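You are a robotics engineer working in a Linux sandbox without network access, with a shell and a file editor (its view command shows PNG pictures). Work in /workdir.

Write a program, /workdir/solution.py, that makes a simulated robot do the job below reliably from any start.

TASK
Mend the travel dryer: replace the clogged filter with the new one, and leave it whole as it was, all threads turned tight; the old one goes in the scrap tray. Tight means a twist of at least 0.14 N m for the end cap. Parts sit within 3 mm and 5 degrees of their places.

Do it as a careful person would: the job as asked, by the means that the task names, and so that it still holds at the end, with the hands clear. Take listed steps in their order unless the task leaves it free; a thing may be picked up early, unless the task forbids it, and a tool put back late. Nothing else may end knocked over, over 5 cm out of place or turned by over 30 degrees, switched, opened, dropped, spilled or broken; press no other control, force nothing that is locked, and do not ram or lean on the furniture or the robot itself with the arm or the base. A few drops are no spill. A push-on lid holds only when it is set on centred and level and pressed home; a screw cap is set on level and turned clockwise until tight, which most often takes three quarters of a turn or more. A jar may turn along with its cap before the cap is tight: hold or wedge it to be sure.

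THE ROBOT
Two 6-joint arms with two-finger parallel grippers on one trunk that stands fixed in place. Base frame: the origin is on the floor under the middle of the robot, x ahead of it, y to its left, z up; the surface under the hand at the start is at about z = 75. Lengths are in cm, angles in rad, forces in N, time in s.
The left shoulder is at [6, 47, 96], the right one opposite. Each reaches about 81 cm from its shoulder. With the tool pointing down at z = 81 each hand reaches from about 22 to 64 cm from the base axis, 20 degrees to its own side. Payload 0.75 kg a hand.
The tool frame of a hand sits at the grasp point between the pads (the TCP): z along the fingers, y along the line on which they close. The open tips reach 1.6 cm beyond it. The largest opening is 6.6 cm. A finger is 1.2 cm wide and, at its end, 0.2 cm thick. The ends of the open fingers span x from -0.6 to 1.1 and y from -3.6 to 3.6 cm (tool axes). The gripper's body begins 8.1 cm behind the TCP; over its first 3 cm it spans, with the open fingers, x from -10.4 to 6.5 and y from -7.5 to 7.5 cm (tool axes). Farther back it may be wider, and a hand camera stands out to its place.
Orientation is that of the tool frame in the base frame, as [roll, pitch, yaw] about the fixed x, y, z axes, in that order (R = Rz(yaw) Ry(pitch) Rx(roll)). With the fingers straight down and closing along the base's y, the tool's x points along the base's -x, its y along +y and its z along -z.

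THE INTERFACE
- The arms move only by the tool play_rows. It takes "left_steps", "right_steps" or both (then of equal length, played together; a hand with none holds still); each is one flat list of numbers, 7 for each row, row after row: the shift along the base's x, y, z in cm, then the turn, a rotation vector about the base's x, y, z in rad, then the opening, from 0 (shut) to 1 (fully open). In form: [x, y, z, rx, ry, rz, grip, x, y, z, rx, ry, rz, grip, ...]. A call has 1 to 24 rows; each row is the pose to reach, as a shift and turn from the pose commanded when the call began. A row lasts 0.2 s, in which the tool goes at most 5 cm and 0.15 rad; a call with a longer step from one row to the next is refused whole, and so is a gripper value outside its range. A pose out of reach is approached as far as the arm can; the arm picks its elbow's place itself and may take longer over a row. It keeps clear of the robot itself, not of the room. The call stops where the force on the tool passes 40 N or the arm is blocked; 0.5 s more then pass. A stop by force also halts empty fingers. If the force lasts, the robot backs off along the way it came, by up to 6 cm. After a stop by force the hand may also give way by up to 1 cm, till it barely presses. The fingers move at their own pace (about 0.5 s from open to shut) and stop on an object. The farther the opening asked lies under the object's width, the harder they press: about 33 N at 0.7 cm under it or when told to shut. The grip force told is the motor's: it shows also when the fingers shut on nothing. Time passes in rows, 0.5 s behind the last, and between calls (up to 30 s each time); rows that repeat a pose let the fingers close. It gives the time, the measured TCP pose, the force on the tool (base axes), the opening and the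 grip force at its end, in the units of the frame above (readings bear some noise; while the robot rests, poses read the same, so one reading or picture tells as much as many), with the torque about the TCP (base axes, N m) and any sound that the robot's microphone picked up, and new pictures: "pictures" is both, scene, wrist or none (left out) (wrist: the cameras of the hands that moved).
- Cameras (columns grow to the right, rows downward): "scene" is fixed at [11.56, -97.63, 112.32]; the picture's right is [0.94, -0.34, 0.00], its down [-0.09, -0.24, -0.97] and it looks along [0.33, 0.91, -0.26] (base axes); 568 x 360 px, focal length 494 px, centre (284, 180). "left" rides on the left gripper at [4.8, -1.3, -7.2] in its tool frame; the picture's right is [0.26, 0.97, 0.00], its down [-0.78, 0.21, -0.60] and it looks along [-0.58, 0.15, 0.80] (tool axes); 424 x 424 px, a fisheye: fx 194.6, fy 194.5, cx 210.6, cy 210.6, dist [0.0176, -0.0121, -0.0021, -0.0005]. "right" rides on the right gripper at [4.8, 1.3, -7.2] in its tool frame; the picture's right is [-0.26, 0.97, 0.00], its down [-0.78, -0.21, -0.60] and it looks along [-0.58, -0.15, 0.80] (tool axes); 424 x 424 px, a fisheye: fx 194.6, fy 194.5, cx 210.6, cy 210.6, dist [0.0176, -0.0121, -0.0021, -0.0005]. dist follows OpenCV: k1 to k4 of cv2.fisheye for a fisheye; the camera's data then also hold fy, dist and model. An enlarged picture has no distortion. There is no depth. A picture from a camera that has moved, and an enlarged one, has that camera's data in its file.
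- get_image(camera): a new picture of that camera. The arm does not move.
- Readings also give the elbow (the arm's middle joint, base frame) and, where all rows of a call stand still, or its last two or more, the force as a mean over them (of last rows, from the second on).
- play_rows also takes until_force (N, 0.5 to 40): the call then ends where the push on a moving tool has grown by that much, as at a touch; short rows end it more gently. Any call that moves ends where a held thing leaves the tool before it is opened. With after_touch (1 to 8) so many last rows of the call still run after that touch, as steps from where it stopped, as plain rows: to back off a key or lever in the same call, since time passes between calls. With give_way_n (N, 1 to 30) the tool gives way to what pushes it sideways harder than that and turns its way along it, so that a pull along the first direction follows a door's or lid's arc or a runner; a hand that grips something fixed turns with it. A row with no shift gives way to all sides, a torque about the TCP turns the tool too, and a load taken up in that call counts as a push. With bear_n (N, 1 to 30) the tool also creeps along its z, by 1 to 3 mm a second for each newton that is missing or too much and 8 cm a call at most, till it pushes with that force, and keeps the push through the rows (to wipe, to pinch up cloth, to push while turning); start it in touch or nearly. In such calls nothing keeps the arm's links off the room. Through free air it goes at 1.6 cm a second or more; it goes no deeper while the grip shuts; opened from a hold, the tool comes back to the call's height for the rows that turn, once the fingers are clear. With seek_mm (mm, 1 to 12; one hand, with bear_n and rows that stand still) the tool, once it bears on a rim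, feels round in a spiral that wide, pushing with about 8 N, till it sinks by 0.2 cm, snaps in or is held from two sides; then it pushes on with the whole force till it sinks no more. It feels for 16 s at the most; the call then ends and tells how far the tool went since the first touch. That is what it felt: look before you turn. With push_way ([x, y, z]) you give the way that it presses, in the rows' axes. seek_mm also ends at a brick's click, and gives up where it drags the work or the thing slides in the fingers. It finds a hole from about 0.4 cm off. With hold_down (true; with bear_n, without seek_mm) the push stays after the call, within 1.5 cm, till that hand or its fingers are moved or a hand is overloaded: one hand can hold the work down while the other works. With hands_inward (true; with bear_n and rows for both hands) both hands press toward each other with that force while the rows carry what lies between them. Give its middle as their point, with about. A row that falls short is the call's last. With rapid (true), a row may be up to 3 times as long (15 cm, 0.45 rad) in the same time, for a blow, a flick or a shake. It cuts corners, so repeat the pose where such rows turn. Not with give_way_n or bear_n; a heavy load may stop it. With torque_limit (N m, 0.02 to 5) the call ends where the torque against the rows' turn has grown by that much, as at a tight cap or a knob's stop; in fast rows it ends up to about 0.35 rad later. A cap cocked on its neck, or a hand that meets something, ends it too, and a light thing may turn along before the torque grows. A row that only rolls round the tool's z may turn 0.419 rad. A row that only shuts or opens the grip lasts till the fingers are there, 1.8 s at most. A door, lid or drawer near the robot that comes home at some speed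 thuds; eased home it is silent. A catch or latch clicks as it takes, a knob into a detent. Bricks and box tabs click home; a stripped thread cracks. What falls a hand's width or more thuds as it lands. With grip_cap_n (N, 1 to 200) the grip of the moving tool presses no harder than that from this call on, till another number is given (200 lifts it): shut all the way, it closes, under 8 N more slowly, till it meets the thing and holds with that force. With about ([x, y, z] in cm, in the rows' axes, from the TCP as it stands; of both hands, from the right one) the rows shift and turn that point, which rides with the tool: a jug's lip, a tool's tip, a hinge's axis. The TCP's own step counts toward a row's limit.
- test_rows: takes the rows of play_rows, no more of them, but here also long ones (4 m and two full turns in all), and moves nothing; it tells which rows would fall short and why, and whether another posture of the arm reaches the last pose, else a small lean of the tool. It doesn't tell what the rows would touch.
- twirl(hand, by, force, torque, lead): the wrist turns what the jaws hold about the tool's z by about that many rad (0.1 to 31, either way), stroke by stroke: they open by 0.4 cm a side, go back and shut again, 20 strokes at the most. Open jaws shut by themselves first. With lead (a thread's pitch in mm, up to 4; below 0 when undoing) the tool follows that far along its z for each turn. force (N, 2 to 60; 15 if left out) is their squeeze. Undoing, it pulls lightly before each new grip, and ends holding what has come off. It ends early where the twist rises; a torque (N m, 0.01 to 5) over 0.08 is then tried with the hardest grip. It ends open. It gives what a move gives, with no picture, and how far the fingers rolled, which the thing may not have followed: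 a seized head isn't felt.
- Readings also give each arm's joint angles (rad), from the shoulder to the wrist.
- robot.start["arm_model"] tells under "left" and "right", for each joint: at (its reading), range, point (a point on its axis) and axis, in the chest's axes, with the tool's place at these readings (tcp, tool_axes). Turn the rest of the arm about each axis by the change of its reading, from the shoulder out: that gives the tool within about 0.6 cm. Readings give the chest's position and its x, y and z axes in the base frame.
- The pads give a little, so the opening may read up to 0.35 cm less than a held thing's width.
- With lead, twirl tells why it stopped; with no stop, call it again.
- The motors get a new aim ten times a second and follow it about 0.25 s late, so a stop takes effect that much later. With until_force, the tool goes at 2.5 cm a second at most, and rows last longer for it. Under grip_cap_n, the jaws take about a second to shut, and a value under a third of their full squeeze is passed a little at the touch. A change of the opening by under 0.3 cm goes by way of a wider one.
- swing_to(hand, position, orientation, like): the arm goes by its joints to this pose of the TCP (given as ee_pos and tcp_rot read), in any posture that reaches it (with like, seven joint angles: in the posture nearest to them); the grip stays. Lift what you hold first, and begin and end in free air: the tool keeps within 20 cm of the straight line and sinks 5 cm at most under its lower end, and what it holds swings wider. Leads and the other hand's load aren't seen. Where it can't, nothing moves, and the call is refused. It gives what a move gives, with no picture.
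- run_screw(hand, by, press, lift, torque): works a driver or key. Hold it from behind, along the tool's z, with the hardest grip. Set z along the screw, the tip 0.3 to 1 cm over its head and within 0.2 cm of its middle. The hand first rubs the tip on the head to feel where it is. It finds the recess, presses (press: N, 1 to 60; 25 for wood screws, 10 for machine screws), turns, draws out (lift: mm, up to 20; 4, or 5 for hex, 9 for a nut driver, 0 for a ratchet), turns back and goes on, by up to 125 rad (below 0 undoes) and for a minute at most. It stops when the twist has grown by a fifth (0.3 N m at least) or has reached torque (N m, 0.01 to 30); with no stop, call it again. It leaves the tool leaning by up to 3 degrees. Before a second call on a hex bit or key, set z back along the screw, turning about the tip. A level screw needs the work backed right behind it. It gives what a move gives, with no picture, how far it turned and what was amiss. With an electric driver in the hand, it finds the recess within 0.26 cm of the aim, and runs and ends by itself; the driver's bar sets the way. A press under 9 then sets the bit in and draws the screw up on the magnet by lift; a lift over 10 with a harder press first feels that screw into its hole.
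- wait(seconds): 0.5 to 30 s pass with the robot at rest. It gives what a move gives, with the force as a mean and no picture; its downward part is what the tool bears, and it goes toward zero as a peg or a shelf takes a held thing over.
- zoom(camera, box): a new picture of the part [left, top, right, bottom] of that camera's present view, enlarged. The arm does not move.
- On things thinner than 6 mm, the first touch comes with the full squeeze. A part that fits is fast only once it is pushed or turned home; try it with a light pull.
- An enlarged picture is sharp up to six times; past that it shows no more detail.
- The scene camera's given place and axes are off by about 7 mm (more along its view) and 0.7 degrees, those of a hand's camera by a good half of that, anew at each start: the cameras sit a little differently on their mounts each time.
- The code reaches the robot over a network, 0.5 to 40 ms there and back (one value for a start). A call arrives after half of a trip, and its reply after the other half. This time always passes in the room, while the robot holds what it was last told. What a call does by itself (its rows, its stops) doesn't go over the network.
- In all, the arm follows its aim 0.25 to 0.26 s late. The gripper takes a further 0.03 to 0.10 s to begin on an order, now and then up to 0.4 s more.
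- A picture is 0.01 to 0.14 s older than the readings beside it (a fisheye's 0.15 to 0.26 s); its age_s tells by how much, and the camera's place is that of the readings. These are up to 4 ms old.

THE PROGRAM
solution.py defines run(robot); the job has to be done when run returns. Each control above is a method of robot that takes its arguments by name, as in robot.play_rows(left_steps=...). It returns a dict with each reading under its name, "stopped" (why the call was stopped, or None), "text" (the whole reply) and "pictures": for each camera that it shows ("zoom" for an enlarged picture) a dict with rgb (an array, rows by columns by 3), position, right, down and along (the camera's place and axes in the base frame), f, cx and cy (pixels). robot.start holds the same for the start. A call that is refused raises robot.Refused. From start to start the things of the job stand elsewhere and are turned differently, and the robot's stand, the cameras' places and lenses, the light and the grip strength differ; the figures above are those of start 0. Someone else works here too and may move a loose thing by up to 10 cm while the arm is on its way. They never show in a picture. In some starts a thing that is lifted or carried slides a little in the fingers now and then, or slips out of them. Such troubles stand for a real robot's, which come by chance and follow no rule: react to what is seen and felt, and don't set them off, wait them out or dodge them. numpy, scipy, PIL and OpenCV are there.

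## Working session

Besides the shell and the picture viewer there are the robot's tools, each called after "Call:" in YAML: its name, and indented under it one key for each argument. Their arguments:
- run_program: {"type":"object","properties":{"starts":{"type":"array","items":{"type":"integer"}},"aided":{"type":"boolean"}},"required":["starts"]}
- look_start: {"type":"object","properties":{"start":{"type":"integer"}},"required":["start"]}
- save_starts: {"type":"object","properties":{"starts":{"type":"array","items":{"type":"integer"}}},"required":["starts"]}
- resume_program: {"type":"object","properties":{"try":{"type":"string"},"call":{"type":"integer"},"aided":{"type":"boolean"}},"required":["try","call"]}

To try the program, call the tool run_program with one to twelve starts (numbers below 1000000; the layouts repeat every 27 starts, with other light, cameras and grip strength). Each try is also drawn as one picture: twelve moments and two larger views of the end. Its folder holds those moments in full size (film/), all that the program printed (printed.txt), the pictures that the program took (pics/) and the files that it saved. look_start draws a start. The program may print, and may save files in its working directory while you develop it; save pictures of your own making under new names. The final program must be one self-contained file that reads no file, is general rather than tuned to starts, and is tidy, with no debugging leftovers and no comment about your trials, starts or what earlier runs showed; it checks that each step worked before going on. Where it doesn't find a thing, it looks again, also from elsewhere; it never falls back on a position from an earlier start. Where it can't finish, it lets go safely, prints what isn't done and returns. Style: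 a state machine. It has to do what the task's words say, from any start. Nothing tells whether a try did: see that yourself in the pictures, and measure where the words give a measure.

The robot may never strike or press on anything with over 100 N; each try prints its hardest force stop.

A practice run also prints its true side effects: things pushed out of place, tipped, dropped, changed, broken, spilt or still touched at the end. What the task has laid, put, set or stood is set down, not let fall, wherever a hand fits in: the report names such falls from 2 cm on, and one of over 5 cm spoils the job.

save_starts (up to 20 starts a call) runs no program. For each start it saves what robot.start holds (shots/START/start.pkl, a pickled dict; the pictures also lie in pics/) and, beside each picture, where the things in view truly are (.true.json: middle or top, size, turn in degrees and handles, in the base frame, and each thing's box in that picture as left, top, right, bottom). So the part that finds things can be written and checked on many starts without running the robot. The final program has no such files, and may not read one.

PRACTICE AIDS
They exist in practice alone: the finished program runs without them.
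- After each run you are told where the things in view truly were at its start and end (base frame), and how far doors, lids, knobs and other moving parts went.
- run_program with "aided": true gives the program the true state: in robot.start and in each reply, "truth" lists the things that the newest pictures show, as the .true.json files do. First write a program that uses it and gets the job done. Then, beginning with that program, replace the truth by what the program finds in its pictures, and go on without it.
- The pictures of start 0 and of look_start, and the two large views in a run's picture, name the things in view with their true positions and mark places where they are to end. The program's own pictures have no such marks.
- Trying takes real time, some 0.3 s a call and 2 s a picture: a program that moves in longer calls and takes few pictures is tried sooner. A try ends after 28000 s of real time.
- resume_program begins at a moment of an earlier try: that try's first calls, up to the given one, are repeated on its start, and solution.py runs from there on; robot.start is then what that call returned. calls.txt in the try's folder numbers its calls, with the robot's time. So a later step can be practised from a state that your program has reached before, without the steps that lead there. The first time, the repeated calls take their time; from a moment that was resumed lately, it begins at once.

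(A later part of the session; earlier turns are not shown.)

```bash
cd /workdir; cut -c1-260 runs/018_start4/printed.txt | head -150
```

```text
prepare #0 t=0
  calibrate right True [ 4.61  1.32 -7.02]
  calibrate left True [ 5.6  -1.29 -7.57]
survey #5 t=9
find_dryer #5 t=9
  #8 see dryer: [29.55  7.15 92.58] d=[-0.45  1.15  0.78] tilt=[ 0.1 -0.2] share=0.29 yaw=-49 true [33.2, 4.5, 83.4] yaw -66.0 tilt 0
  #9 see dryer: [31.88  8.38 91.6 ] d=[ 0.88  0.38 -0.2 ] tilt=[-1.2  1.1] share=0.45 yaw=-55 true [33.2, 4.5, 83.4] yaw -66.0 tilt 0
  #10 see dryer: [41.66 -6.   91.65] d=[ 0.66  1.   -0.15] tilt=[0.2 0.1] share=0.13 yaw=128 true [33.2, 4.5, 83.4] yaw -66.0 tilt 0
  #13 see dryer: [34.25  9.24 92.49] d=[-0.75  1.24  0.69] tilt=[-0.2  0.4] share=0.32 yaw=-70 true [33.2, 4.5, 83.4] yaw -66.0 tilt 0
  #14 see dryer: [32.68  8.05 91.82] d=[-0.32  1.05  0.02] tilt=[-0.4  1.6] share=0.51 yaw=-64 true [33.2, 4.5, 83.4] yaw -66.0 tilt 0
  #15 see end cap: [32.86  7.59 94.02] d=[ 0.17 -0.34 -0.21] tilt=[0.6 0.2] share=0.92 true [31.6, 8.1, 92.5] yaw -66.0 tilt 0
    lean left [ 0.2 -0.6  0. ] [32.99  7.65 93.91]
find_part #15 t=15 new filter
  #18 see new filter: [37.07 31.9  77.69] d=[ 0.08  0.06 -0.31] tilt=[2.8 1.6] share=1.00 true [37.3, 31.8, 76.5] yaw 52.0 tilt 0
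unscrew_cap #19 t=18
hold #19 t=18
    #20 t=21 r swing_to p=[40.38 -8.93 95.16] F=[-7.2, -3.1, 0.8] T=[-0.09, 0.09, 0.05] w=6.62 gf=0.0 j6=-1.995 
  #22 see dryer: [31.47  7.88 92.6 ] d=[-1.52  0.23  1.09] tilt=[-6.6 -4.7] share=0.71 yaw=-63 true [33.2, 4.5, 83.4] yaw -66.0 tilt 0
    lean right [-4.8  6.6  0. ] [31.07  7.59 92.37]
  #24 see dryer: [31.02  8.42 91.84] d=[-0.05  0.83 -0.53] tilt=[ 0.7 -0.1] share=0.58 yaw=-63 true [33.2, 4.5, 83.4] yaw -66.0 tilt 0
    lean right [-4.9  5.9 -0. ] [31.04  8.41 91.74]
    #27 t=31 r {'grip_cap_n': 200} p=[36.18 -1.65 87.45] F=[-4.2, -4.2, 0.9] T=[0.09, 0.06, 0.03] w=3.0 gf=25.1 j6=-2.347 
  #29 see end cap: [31.77  8.28 93.96] d=[ 0.23  0.04 -0.18] tilt=[-0.  -0.2] share=0.93 true [31.5, 8.1, 92.5] yaw -66.0 tilt 0
    lean left [ 0.1 -0.5  0. ] [31.77  8.27 93.96]
take_cap #29 t=34
  #33 see end cap: [31.51  8.28 93.99] d=[-0.26  0.01  0.03] tilt=[-0.3  0.2] share=0.84 true [31.5, 8.1, 92.5] yaw -66.0 tilt 0
  #36 see end cap: [31.48  8.31 94.01] d=[-0.02  0.02  0.02] tilt=[0.1 0.1] share=0.84 true [31.6, 8.1, 92.5] yaw -66.0 tilt 0
  #39 see end cap: [31.49  8.35 94.04] d=[0.01 0.04 0.02] tilt=[-0.1 -0. ] share=0.83 true [31.6, 8.1, 92.5] yaw -66.0 tilt 0
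  #42 see end cap: [31.47  8.32 93.99] d=[-0.02 -0.03 -0.05] tilt=[-0.  0.] share=0.84 true [31.6, 8.1, 92.5] yaw -66.0 tilt 0
  #45 see end cap: [31.47  8.32 94.02] d=[-0.01 -0.    0.03] tilt=[-0.1  0. ] share=0.84 true [31.6, 8.1, 92.5] yaw -66.0 tilt 0
    #46 t=56 l {'grip_cap_n': 200} p=[31.4   8.38 93.2 ] F=[-0.5, 0.3, 0.0] T=[0.01, -0.24, 0.01] w=5.79 gf=25.1 j6=-2.841 
take_cap #56 t=83
  #60 see end cap: [31.47  8.39 94.27] d=[-0.07 -0.02 -0.03] tilt=[-0.2 -0.3] share=0.90 true [31.6, 8.2, 92.8] yaw -99.0 tilt 0
  #63 see end cap: [31.49  8.39 94.31] d=[0.02 0.01 0.04] tilt=[-0.2 -0.1] share=0.90 true [31.6, 8.2, 92.8] yaw -99.0 tilt 0
    #64 t=96 l {'grip_cap_n': 200} p=[31.49  8.44 93.66] F=[3.5, -3.9, 2.7] T=[0.04, 0.32, -0.08] w=5.71 gf=24.9 j6=-2.841 
take_cap #74 t=122
  #78 see end cap: [31.41  8.43 94.53] d=[-0.08 -0.02 -0.04] tilt=[0.  0.1] share=0.83 true [31.5, 8.2, 93.0] yaw -133.0 tilt 0
  #81 see end cap: [31.42  8.43 94.55] d=[ 0.01 -0.    0.02] tilt=[-0.  0.] share=0.82 true [31.5, 8.2, 93.0] yaw -133.0 tilt 0
    #82 t=135 l {'grip_cap_n': 200} p=[31.44  8.46 93.73] F=[-1.9, 4.6, 0.5] T=[-0.19, 0.03, -0.04] w=5.79 gf=25.0 j6=-2.833 
park #95 t=166
  #98 see end cap: [31.83 23.96 82.79] d=[-0.04 -0.01 -0.  ] tilt=[-1.4 -0.3] share=0.83 true [31.7, 23.9, 81.3] yaw 80.0 tilt 2
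    load True [ 0.04 -0.01 -0.82] [ 1.1 -0.5] 5.79
    #100 t=176 l {'bear_n': 4, 'push_way': [0, 0, -1]} p=[32.14 23.53 77.49] F=[-1.4, 1.2, 1.8] T=[0.11, 0.04, 0.03] w=5.79 gf=25.1 j6=0.593 
  #105 see end cap: [32.14 23.52 78.19] d=[ 0.04 -0.02 -0.12] tilt=[ 0.2 -0. ] share=0.90 true [32.0, 23.5, 76.7] yaw 80.0 tilt 0
remove_cage #105 t=182
  #108 see mesh cage: [31.43  8.24 93.57] d=[ 0.24 -0.03  0.11] tilt=[-0.4 -0. ] share=0.90 true [31.3, 8.2, 92.7] yaw -65.0 tilt 0
    lean left [ 0.1  0.1 -0. ] [31.38  8.24 93.57]
  #111 see mesh cage: [31.45  8.34 93.43] d=[ 0.06  0.1  -0.15] tilt=[ 0.1 -1. ] share=0.66 true [31.3, 8.2, 92.7] yaw -65.0 tilt 0
  #114 see mesh cage: [31.48  8.31 93.43] d=[0.03 0.   0.01] tilt=[-0.2 -0.5] share=0.67 true [31.3, 8.2, 92.7] yaw -65.0 tilt 0
  #117 see mesh cage: [31.45  8.3  93.53] d=[-0.03  0.    0.1 ] tilt=[0.7 0.9] share=0.82 true [31.3, 8.2, 92.7] yaw -65.0 tilt 0
    #118 t=200 l {'grip_cap_n': 15} p=[31.39  8.44 93.72] F=[-3.9, 6.8, -0.6] T=[-0.11, 0.03, 0.0] w=4.72 gf=14.8 j6=1.058 
  #121 see mesh cage: [31.43  8.43 96.42] d=[-0.09  0.01  0.02] tilt=[0.8 0.6] share=0.90 true [31.3, 8.3, 95.6] yaw -65.0 tilt 0
    load True [0.04 0.01 0.17] [-0.9  0.7] 4.72
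park #121 t=205
  #125 see mesh cage: [27.5  32.21 80.93] d=[-0.    0.    0.01] tilt=[-0.   0.2] share=0.85 true [27.4, 32.2, 80.2] yaw -79.0 tilt 1
    load True [0.04 0.02 0.16] [-0.8  0.9] 4.72
    #127 t=216 l {'bear_n': 4, 'push_way': [0, 0, -1]} p=[27.7  31.96 77.37] F=[0.1, 0.9, 3.9] T=[0.07, 0.08, -0.02] w=4.72 gf=14.5 j6=0.51 
  #132 see mesh cage: [27.53 31.85 76.73] d=[-0.14 -0.14 -0.48] tilt=[0.8 0.9] share=0.90 true [27.4, 31.8, 75.9] yaw -80.0 tilt 0
scrap_old_filter #132 t=222
release #133 t=226
    #137 t=235 r swing_to p=[ 30.21 -29.99 107.45] F=[5.9, 1.8, 2.4] T=[0.08, -0.01, 0.1] w=6.57 gf=0.0 j6=0.6 
find_tray #137 t=235
  #139 see scrap tray: [ 42.49 -17.8   74.37] d=[ 0.02 -0.04 -1.03] tilt=[0.3 0.4] share=0.80 true [47.2, -17.0, 76.4] yaw -77.0 tilt 0
  #141 see clogged filter: [30.57  8.12 93.69] d=[-0.05 -0.19  0.46] tilt=[3.1 3.6] share=0.92 true [31.3, 8.3, 91.9] yaw -65.0 tilt 0
    lean right [-1.3  2.8  0. ] [30.88  8.47 93.67]
  #144 see clogged filter: [30.88  8.64 93.68] d=[-0.    0.17  0.01] tilt=[ 1.  -0.2] share=0.91 true [31.3, 8.3, 91.9] yaw -65.0 tilt 0
  #147 see clogged filter: [30.97  8.82 93.73] d=[0.07 0.18 0.04] tilt=[ 0.1 -0.8] share=0.92 true [31.3, 8.3, 91.9] yaw -65.0 tilt 0
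    #148 t=250 r {'grip_cap_n': 15} p=[30.71  8.27 94.21] F=[-2.4, -6.8, 0.1] T=[0.14, -0.01, 0.0] w=4.04 gf=14.9 j6=0.028 
  #150 see clogged filter: [31.02  8.81 96.71] d=[-0.07 -0.16 -0.03] tilt=[ 0.2 -0.5] share=0.96 true [31.4, 8.4, 94.9] yaw -64.0 tilt 0
    load True [-0.24 -0.    0.63] [-19.3  -0.3] 4.04
  #152 see scrap tray: [ 46.83 -16.28  75.76] d=[-0.94  0.45  0.36] tilt=[-0.1 -0.7] share=0.67 true [47.2, -17.0, 76.4] yaw -77.0 tilt 0
  #154 see clogged filter: [ 46.86 -16.36  82.97] d=[-0.02 -0.19  0.26] tilt=[ 0.2 -4.2] share=0.66 true [46.9, -16.5, 81.2] yaw -37.0 tilt 1
    load True [-0.15  0.02  0.32] [-15.3  -0.3] 4.04
    #156 t=264 r {'bear_n': 4, 'push_way': [0, 0, -1]} p=[ 47.37 -16.44  78.97] F=[-4.1, -3.3, 9.4] T=[0.01, 0.13, 0.0] w=4.04 gf=14.5 j6=-1.286 
  #161 see clogged filter: [ 47.33 -16.08  78.4 ] d=[-0.02  0.13 -0.3 ] tilt=[-0.2 -0.7] share=0.96 true [47.4, -16.4, 76.9] yaw -38.0 tilt 0
insert_new_filter #161 t=270
hold #161 t=270
    #164 t=280 r swing_to p=[38.62 -7.64 95.84] F=[-6.4, -3.7, 1.3] T=[-0.08, 0.08, 0.12] w=6.6 gf=0.1 j6=-2.039 
  #166 see dryer: [30.87  9.63 91.77] d=[-0.1   0.81 -0.36] tilt=[-6.2 -2.3] share=0.63 yaw=-65 true [32.9, 5.5, 83.4] yaw -66.0 tilt 0
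    lean right [-3.7  8.4  0. ] [30.36  9.44 92.05]
  #168 see dryer: [30.72  9.2  92.32] d=[ 0.36 -0.24  0.27] tilt=[ 1.5 -1.3] share=0.57 yaw=-64 true [32.9, 5.5, 83.4] yaw -66.0 tilt 0
    lean right [-5.   6.9 -0.1] [30.76  9.17 91.93]
    #171 t=289 r {'grip_cap_n': 200} p=[35.66 -0.95 87.57] F=[-1.7, -1.3, 0.9] T=[-0.25, 0.08, 0.0] w=3.01 gf=25.3 j6=-2.356 
find_part #171 t=289 new filter
  #174 see new filter: [37.67 31.1  77.82] d=[ 0.04 -0.04 -0.18] tilt=[ 2.6 -0.5] share=1.00 true [37.3, 31.8, 76.5] yaw 52.0 tilt 0
  #176 see new filter: [37.31 31.69 77.73] d=[ 0.05  0.01 -0.09] tilt=[3.3 1.9] share=1.00 true [37.3, 31.8, 76.5] yaw 52.0 tilt 0
    lean left [ 1.2 -3.1 -0. ] [37.71 31.93 77.76]
  #179 see new filter: [37.58 31.88 77.74] d=[-0.13 -0.05 -0.02] tilt=[-0.5 -0.9] share=0.84 true [37.3, 31.8, 76.5] yaw 52.0 tilt 0
  #181 see new filter: [37.55 31.82 77.73] d=[-0.02 -0.04 -0.01] tilt=[-0.2 -0.1] share=0.88 true [37.3, 31.8, 76.5] yaw 52.0 tilt 0
  #184 see new filter: [37.48 31.8  77.76] d=[-0.06 -0.02  0.03] tilt=[-0.2 -0.2] share=0.80 true [37.3, 31.8, 76.5] yaw 52.0 tilt 0
    #185 t=307 l {'grip_cap_n': 15} p=[37.53 31.87 78.2 ] F=[1.1, 0.4, 0.8] T=[-0.04, 0.06, -0.03] w=4.04 gf=13.8 j6=0.351 
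put_on_dryer #186 t=309 empty neck
hold #186 t=309
  #189 see empty neck: [31.66  8.84 91.72] d=[ 0.05  0.03 -0.21] tilt=[0.8 1.5] share=0.99 true [32.8, 5.5, 83.4] yaw -68.0 tilt 0
    lean left [ 2.1 -3.4 -0. ] [31.76  9.04 91.67]
  #190 see new filter: [35.26  8.79 98.79] d=[-0.   -0.    0.03] tilt=[-0.6 -2.4] share=0.82 true [35.0, 8.7, 97.5] yaw 54.0 tilt 1
    load True [ 0.04 -0.    0.41] [-0.4 -0.4] 4.04
  #193 see dryer's neck: [31.77  9.38 91.06] d=[ 0.01  0.34 -0.61] tilt=[0. 0.] share=0.80 true [32.8, 5.5, 83.4] yaw -68.0 tilt 0
  #196 see dryer's neck: [31.73  9.4  91.  ] d=[-0.04  0.03 -0.67] tilt=[0. 0.] share=0.76 true [32.8, 5.5, 83.4] yaw -67.0 tilt 0
  #199 see dryer's neck: [31.67  9.39 90.96] d=[-0.06 -0.01 -0.72] tilt=[0. 0.] share=0.76 true [32.8, 5.5, 83.4] yaw -67.0 tilt 0
    #200 t=333 l {'bear_n': 8, 'push_way': [0, 0, -1], 'seek_mm': 3} p=[31.4   9.31 94.05] F=[1.3, -1.3, 0.0] T=[-0.05, 0.09, -0.06] w=4.04 gf=14.1 j6=0.916 the left tool went since the first touch: [-0.43, 0.06, -0.84] | stopped in row 4 (left hand): it sank 
proud 0.3673652731388244
  #204 see new filter: [31.12  9.36 93.75] d=[-0.55 -0.03  0.48] tilt=[-11.9   2.1] share=0.80 true [31.2, 9.1, 92.6] yaw 54.0 tilt 16
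put_cage_back #204 t=338
find_part #204 t=338 mesh cage
  #207 see mesh cage: [29.71 32.94 76.35] d=[ 0.08 -0.06 -0.55] tilt=[-3.1 -0.3] share=0.63 true [27.4, 31.8, 75.9] yaw -80.0 tilt 0
  #209 see mesh cage: [27.99 31.92 76.51] d=[-0.06 -0.02  0.16] tilt=[-3.8 -1.8] share=0.78 true [27.4, 31.8, 75.9] yaw -80.0 tilt 0
    lean left [ 0.3  0.3 -0.1] [27.55 31.71 76.65]
  #212 see mesh cage: [27.5  31.9  76.74] d=[-0.05  0.18  0.09] tilt=[ 1.  -0.4] share=0.90 true [27.4, 31.8, 75.9] yaw -80.0 tilt 0
  #215 see mesh cage: [27.53 31.86 76.76] d=[ 0.   -0.02  0.01] tilt=[ 0.3 -0.1] share=0.88 true [27.4, 31.8, 75.9] yaw -80.0 tilt 0
  #217 see mesh cage: [27.56 31.87 76.76] d=[ 0.02  0.01 -0.  ] tilt=[ 0.1 -0.1] share=0.88 true [27.4, 31.8, 75.9] yaw -80.0 tilt 0
    #218 t=356 l {'grip_cap_n': 15} p=[27.55 31.91 77.  ] F=[0.4, -1.1, 0.4] T=[0.05, -0.11, 0.06] w=4.63 gf=15.2 j6=0.26 
put_on_dryer #219 t=358 new filter
hold #219 t=358
  #222 see new filter: [31.21  8.75 94.11] d=[ 0.12 -0.06  0.84] tilt=[1.  6.8] share=0.80 true [31.2, 9.1, 92.6] yaw 55.0 tilt 16
    lean left [ 6.8 -1.5 -0.1] [31.29  9.34 94.01]
  #223 see mesh cage: [36.27  9.19 98.79] d=[ 0.01  0.   -0.  ] tilt=[-0.8 -7.5] share=0.85 true [36.1, 9.1, 98.0] yaw -61.0 tilt 1
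    load True [-0.04 -0.    0.25] [ 0. -0.] 4.63
  #226 see dryer's neck: [31.56  9.91 91.95] d=[ 0.26  0.57 -0.46] tilt=[-0.  0.] share=0.67 true [32.9, 5.4, 83.4] yaw -67.0 tilt 0
  #229 see dryer's neck: [31.64  9.8  91.79] d=[ 0.09 -0.11 -0.62] tilt=[-0. -0.] share=0.73 true [32.9, 5.4, 83.4] yaw -67.0 tilt 0
  #232 see dryer's neck: [31.62  9.79 91.73] d=[-0.02 -0.01 -0.68] tilt=[-0. -0.] share=0.76 true [32.9, 5.4, 83.4] yaw -67.0 tilt 0
    #233 t=385 l {'bear_n': 8, 'push_way': [0, 0, -1], 'seek_mm': 3} p=[31.78  9.47 95.09] F=[0.4, -1.3, 2.0] T=[0.05, 0.11, -0.03] w=4.65 gf=15.2 j6=0.881 the left tool went since the first touch: [-0.02, -0.14, -0.63] | stopped in row 4 (left hand): it sank 
proud 0.5316312995480019
  #238 see mesh cage: [31.03  9.86 94.02] d=[-0.59  0.07 -0.29] tilt=[-1.4  3.6] share=0.40 true [32.0, 9.5, 94.2] yaw -60.0 tilt 35
put_cap_back #238 t=391
find_part #238 t=391 end cap
  #241 see end cap: [32.91 27.08 77.42] d=[ 0.18 -0.11 -0.98] tilt=[-0.5 -6.4] share=0.91 true [32.0, 23.5, 76.7] yaw 80.0 tilt 0
  #243 see end cap: [32.56 24.07 77.78] d=[-0.01 -0.1   0.36] tilt=[-0.5 -6.4] share=0.90 true [32.0, 23.5, 76.7] yaw 80.0 tilt 0
    lean left [ 0.4 -1.  -0. ] [32.51 23.37 78.17]
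  #246 see end cap: [32.13 23.53 78.19] d=[-0.37  0.16  0.02] tilt=[-0.5 -0.3] share=0.90 true [32.0, 23.5, 76.7] yaw 80.0 tilt 0
  #249 see end cap: [32.12 23.59 78.2 ] d=[0.   0.07 0.01] tilt=[-0.1 -0.2] share=0.90 true [32.0, 23.5, 76.7] yaw 80.0 tilt 0
  #252 see end cap: [32.13 23.57 78.21] d=[ 0.01 -0.02  0.01] tilt=[-0.1  0. ] share=0.90 true [32.0, 23.5, 76.7] yaw 80.0 tilt 0
    #253 t=411 l {'grip_cap_n': 200} p=[32.11 23.55 77.56] F=[-3.3, 3.4, 0.9] T=[-0.04, -0.1, -0.01] w=5.78 gf=25.1 j6=0.707 
put_on_dryer #254 t=413 mesh cage
hold #254 t=413
  #257 see mesh cage: [32.12  9.2  94.81] d=[ 0.09 -0.01  0.5 ] tilt=[-1.4 -2.1] share=0.44 true [32.1, 9.6, 94.1] yaw -60.0 tilt 37
  #257 see mesh cage: [31.14  8.54 92.77] d=[ 0.35 -0.   -1.54] tilt=[-0.4 -0.3] share=0.28 true [32.1, 9.6, 94.1] yaw -60.0 tilt 37
  #257 see mesh cage: [32.91  9.56 94.78] d=[-0.37 -0.31  0.46] tilt=[ 0.3 -3.1] share=0.49 true [32.1, 9.6, 94.1] yaw -60.0 tilt 37
Traceback (most recent call last):
  File "solution.py", line 1299, in run
    Job(robot).work()
    ~~~~~~~~~~~~~~~^^
  File "solution.py", line 1215, in work
    state = state()
  File "solution.py", line 1256, in g
    return f(self, *a, **k)
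  File "solution.py", line 1192, in put_cap_back
    print("proud", self.put_on_dryer(CAGE))
                   ~~~~~~~~~~~~~~~~~^^^^^^
  File "solution.py", line 1256, in g
```

```bash
cd /workdir; ls; ls src tools; wc -l src/*.py; cat tools/b.sh; cat src/a_geom.py src/b_arm.py
```

```text
__pycache__
pics
runs
shots
solution.py
src
start0
tools
src:
a_geom.py
b_arm.py
base0.py
c_vision.py
d_things.py
dbg.py
e_eye.py
exp1.py
exp10.py
exp11.py
exp2.py
exp3.py
exp4.py
exp5.py
exp6.py
exp7.py
exp8.py
exp9.py
expc.py
f_hand.py
g_bench.py
h_job.py

tools:
b.sh
capfit0.py
dev.py
fitfinger.py
kin.py
layouts.py
mont.py
pics.sh
vis0.py
   70 src/a_geom.py
  158 src/b_arm.py
   65 src/base0.py
  250 src/c_vision.py
  185 src/d_things.py
   87 src/dbg.py
   61 src/e_eye.py
   28 src/exp1.py
   25 src/exp10.py
    3 src/exp11.py
   23 src/exp2.py
   15 src/exp3.py
   10 src/exp4.py
   14 src/exp5.py
   32 src/exp6.py
   27 src/exp7.py
   18 src/exp8.py
   18 src/exp9.py
   51 src/expc.py
  120 src/f_hand.py
  142 src/g_bench.py
  233 src/h_job.py
 1635 total
#!/bin/bash
# build an experiment: b.sh exp_file
cd /workdir; cat src/[a-z]_*.py src/dbg.py "$@" > solution.py; python3 -m py_compile solution.py
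import copy
import math

import cv2
import numpy as np
from scipy.spatial.transform import Rotation

UP = np.array([0.0, 0.0, 1.0])
TOOL_DOWN = np.diag([-1.0, 1.0, -1.0])
LEVEL = np.eye(3)
FULL_OPENING = 6.62
TABLE = 75.0


class Trouble(Exception):
    """A step did not work and cannot be put right."""


def turn(vector):
    return Rotation.from_rotvec(vector).as_matrix()


def turn_vector(matrix):
    return Rotation.from_matrix(matrix).as_rotvec()


def norm(vector):
    return float(np.linalg.norm(vector))


def unit(vectors):
    return vectors / (np.linalg.norm(vectors, axis=-1, keepdims=True) + 1e-12)


def swing(a, b):
    """Rotation vector of the shortest turn from direction a to direction b."""
    across = np.cross(unit(a), unit(b))
    return unit(across) * math.atan2(norm(across), float(unit(a) @ unit(b)))


def degrees_between(a, b):
    return math.degrees(norm(swing(a, b)))


def heading(angle):
    return np.array([math.cos(angle), math.sin(angle), 0.0])


def bearing(vector):
    return math.atan2(vector[1], vector[0])


def at_height(point, height):
    return np.array([point[0], point[1], height])


def apart(a, b):
    """Distance as seen from above."""
    return norm(np.subtract(a[:2], b[:2]))


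def pointing(yaw, lean=0.0):
    """A tool that points down and leans out toward yaw, with its camera behind it."""
    return turn(UP * yaw) @ turn([0, -lean, 0]) @ TOOL_DOWN


def wrap(angle):
    return (angle + math.pi) % (2 * math.pi) - math.pi


class Link:
    """The connection to the robot, with its newest readings."""

    def __init__(self, robot):
        self.robot = robot
        self.readings = dict(robot.start)

    def call(self, control, **arguments):
        reply = getattr(self.robot, control)(**arguments)
        self.readings.update(reply)
        return reply


class Arm:
    """One arm. Its moves make up for the play that friction gives each joint, and its
    rotation is the read one times a correction that is learnt from upright things."""

    JOINTS = [0, 1, 3, 4, 5, 6]
    PLAY = np.array([3.5, 8.7, 5.2, 0.6, 0.0, 3.7]) * 1e-3
    HAND_LENGTH = 20.0
    WRIST_REACH = 58.0

    def __init__(self, link, side):
        self.link, self.side = link, side
        model = link.readings["arm_model"][side]
        chest = np.array(link.readings["chest position"])
        chest_axes = np.array(link.readings["chest axes"]).T
        self.zero = np.array(model["at"])[self.JOINTS]
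        self.limits = np.array(model["range"])[self.JOINTS]
        self.points = chest + np.array(model["point"])[self.JOINTS] @ chest_axes.T
        self.axes = unit(np.array(model["axis"])[self.JOINTS] @ chest_axes.T)
        self.tcp = chest + chest_axes @ model["tcp"]
        self.tool_axes = turn(turn_vector(chest_axes @ np.array(model["tool_axes"]).T))
        self.shoulder = self.points[1]
        self.correction = LEVEL
        self.grip = 1.0

    def reading(self, name):
        return np.array(self.link.readings[f"{self.side}_{name}"], float)

    @property
    def position(self):
        return self.reading("ee_pos")

    @property
    def rotation(self):
        return self.correction @ Rotation.from_euler("xyz", self.reading("tcp_rot")).as_matrix()

    @property
    def angles(self):
        return self.reading("joint angles")[self.JOINTS]

    @property
    def opening(self):
        return float(self.reading("gripper_width"))

    def forward(self, angles):
        """Position, rotation and Jacobian of the tool at these joint angles."""
        rotation, shift, axes, points = LEVEL, np.zeros(3), [], []
        for axis, point, joint in zip(self.axes, self.points, turn(self.axes * (angles - self.zero)[:, None])):
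            axes.append(rotation @ axis)
            points.append(rotation @ point + shift)
            shift = shift + rotation @ (point - joint @ point)
            rotation = rotation @ joint
        position = rotation @ self.tcp + shift
        jacobian = np.vstack([np.cross(axes, position - points).T, self.correction @ np.transpose(axes)])
        return position, self.correction @ rotation @ self.tool_axes, jacobian

    def inverse(self, position, rotation, angles, rounds=4):
        weight = np.array([0.03, 0.03, 0.03, 1, 1, 1])
        for _ in range(rounds):
            here, turned, jacobian = self.forward(angles)
            error = np.r_[position - here, turn_vector(rotation @ turned.T)] * weight
            jacobian = jacobian * weight[:, None]
            step = np.linalg.solve(jacobian.T @ jacobian + 1e-4 * np.eye(6), jacobian.T @ error)
            angles = angles + step / max(1.0, abs(step).max() / 0.4)
        return angles

    def posture(self, position, rotation, wrist=(0.0, 1.2)):
        """Joint angles for a pose, sought from these two wrist angles; None if out of reach."""
        if self.stretch(position, rotation) > self.WRIST_REACH + 1.0:
            return None
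        swivel = bearing(position - self.shoulder) - bearing(self.tcp - self.shoulder)
        seed = np.array([self.zero[0] + swivel * self.axes[0, 2], 0.4, 1.6, *wrist, 0.0])
        turned = self.forward(seed)[1]
        seed[5] = turn_vector(rotation @ turned.T) @ self.forward(seed)[2][3:, 5]
        angles = self.inverse(position, rotation, seed, 25)
        angles[[3, 5]] = wrap(angles[[3, 5]])
        allowed = (angles > self.limits[:, 0] + 0.08).all() and (angles < self.limits[:, 1] - 0.08).all()
        return angles if allowed and norm(self.forward(angles)[0] - position) < 0.2 else None

    def stretch(self, position, rotation):
        return norm(position - self.HAND_LENGTH * rotation[:, 2] - self.shoulder)

    def eased(self, position, rotation):
        """The rotation, leaning outward as far as the arm needs to reach the position."""
        step = turn(0.04 * unit(np.cross(position - self.shoulder, UP)))
        for _ in range(20):
            if self.stretch(position, rotation) > self.WRIST_REACH:
                rotation = step @ rotation
        return rotation

    def play(self, rows, **options):
        flat = [float(value) for row in rows for value in (*row[:3], *(row[3:] @ self.correction), self.grip)]
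        return self.link.call("play_rows", **{self.side + "_steps": flat}, **options)

    def stand(self, count, **options):
        return self.play(np.zeros((count, 6)), **options)

    def glide(self, position, rotation, pace=3.0, spin_pace=0.1, **options):
        """One straight move; it ends with each joint in the middle of its play."""
        start, turned = self.position, self.rotation
        shift, spin = position - start, turn_vector(rotation @ turned.T)
        count = min(20, max(1, math.ceil(norm(shift) / pace), math.ceil(norm(spin) / spin_pace)))
        share = min(1.0, 3.8 * count / (norm(shift) + 1e-9), 1.1 * spin_pace * count / (norm(spin) + 1e-9))
        angles, slack, rows = self.inverse(start, turned, self.angles), np.zeros(6), []

        def row(part, lead):
            return np.r_[shift * part + lead[:3], turn_vector(turn(lead[3:]) @ turn(spin * part))]

        for part in np.arange(1, count + 1) * share / count:
            ahead = self.inverse(start + shift * part, turn(spin * part) @ turned, angles, 3)
            slack = np.clip(slack + (ahead - angles) * self.PLAY / 1e-3, -self.PLAY, self.PLAY)
            angles = ahead
            rows.append(row(part, self.forward(ahead)[2] @ slack))
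        return self.play(rows + [rows[-1]] * 3 + [row(share, np.zeros(6))], **options)

    def off(self, position, rotation):
        """How far the tool is from a pose, in cm; a degree counts as a millimetre."""
        return max(norm(position - self.position), 0.1 * math.degrees(norm(turn_vector(rotation @ self.rotation.T))))

    def move(self, position, rotation=None, within=0.5, pace=3.0, tries=4):
        """Moves straight to a pose through free air."""
        rotation = self.rotation if rotation is None else rotation
        for _ in range(tries):
            if self.off(position, rotation) < within or self.glide(position, rotation, pace)["stopped"]:
                break
        if self.off(position, rotation) > within + 1.2:
            raise Trouble(f"the {self.side} hand did not get to {np.round(position)}")

    def roll_to(self, angle):
        """Rolls the tool about its own axis till the last joint stands at this angle."""
        axis, way = self.forward(self.angles)[2][3:, 5], angle - self.angles[5]
        count = math.ceil(abs(way) / 0.38)
        if count:
            self.play([np.r_[0, 0, 0, axis * way * part / count] for part in range(1, count + 1)])

    def swing_to(self, position, rotation, angles):
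        """Goes to a pose by the joints, into the posture that these angles give."""
        orientation = Rotation.from_matrix(self.correction.T @ rotation).as_euler("xyz")
        self.link.call("swing_to", hand=self.side, position=position.tolist(), orientation=orientation.tolist(),
                       like=np.insert(angles, 2, 0.0).tolist())

    def set_opening(self, opening, **options):
        self.grip = float(np.clip(opening / FULL_OPENING, 0, 1))
        return self.stand(3, **options)
```

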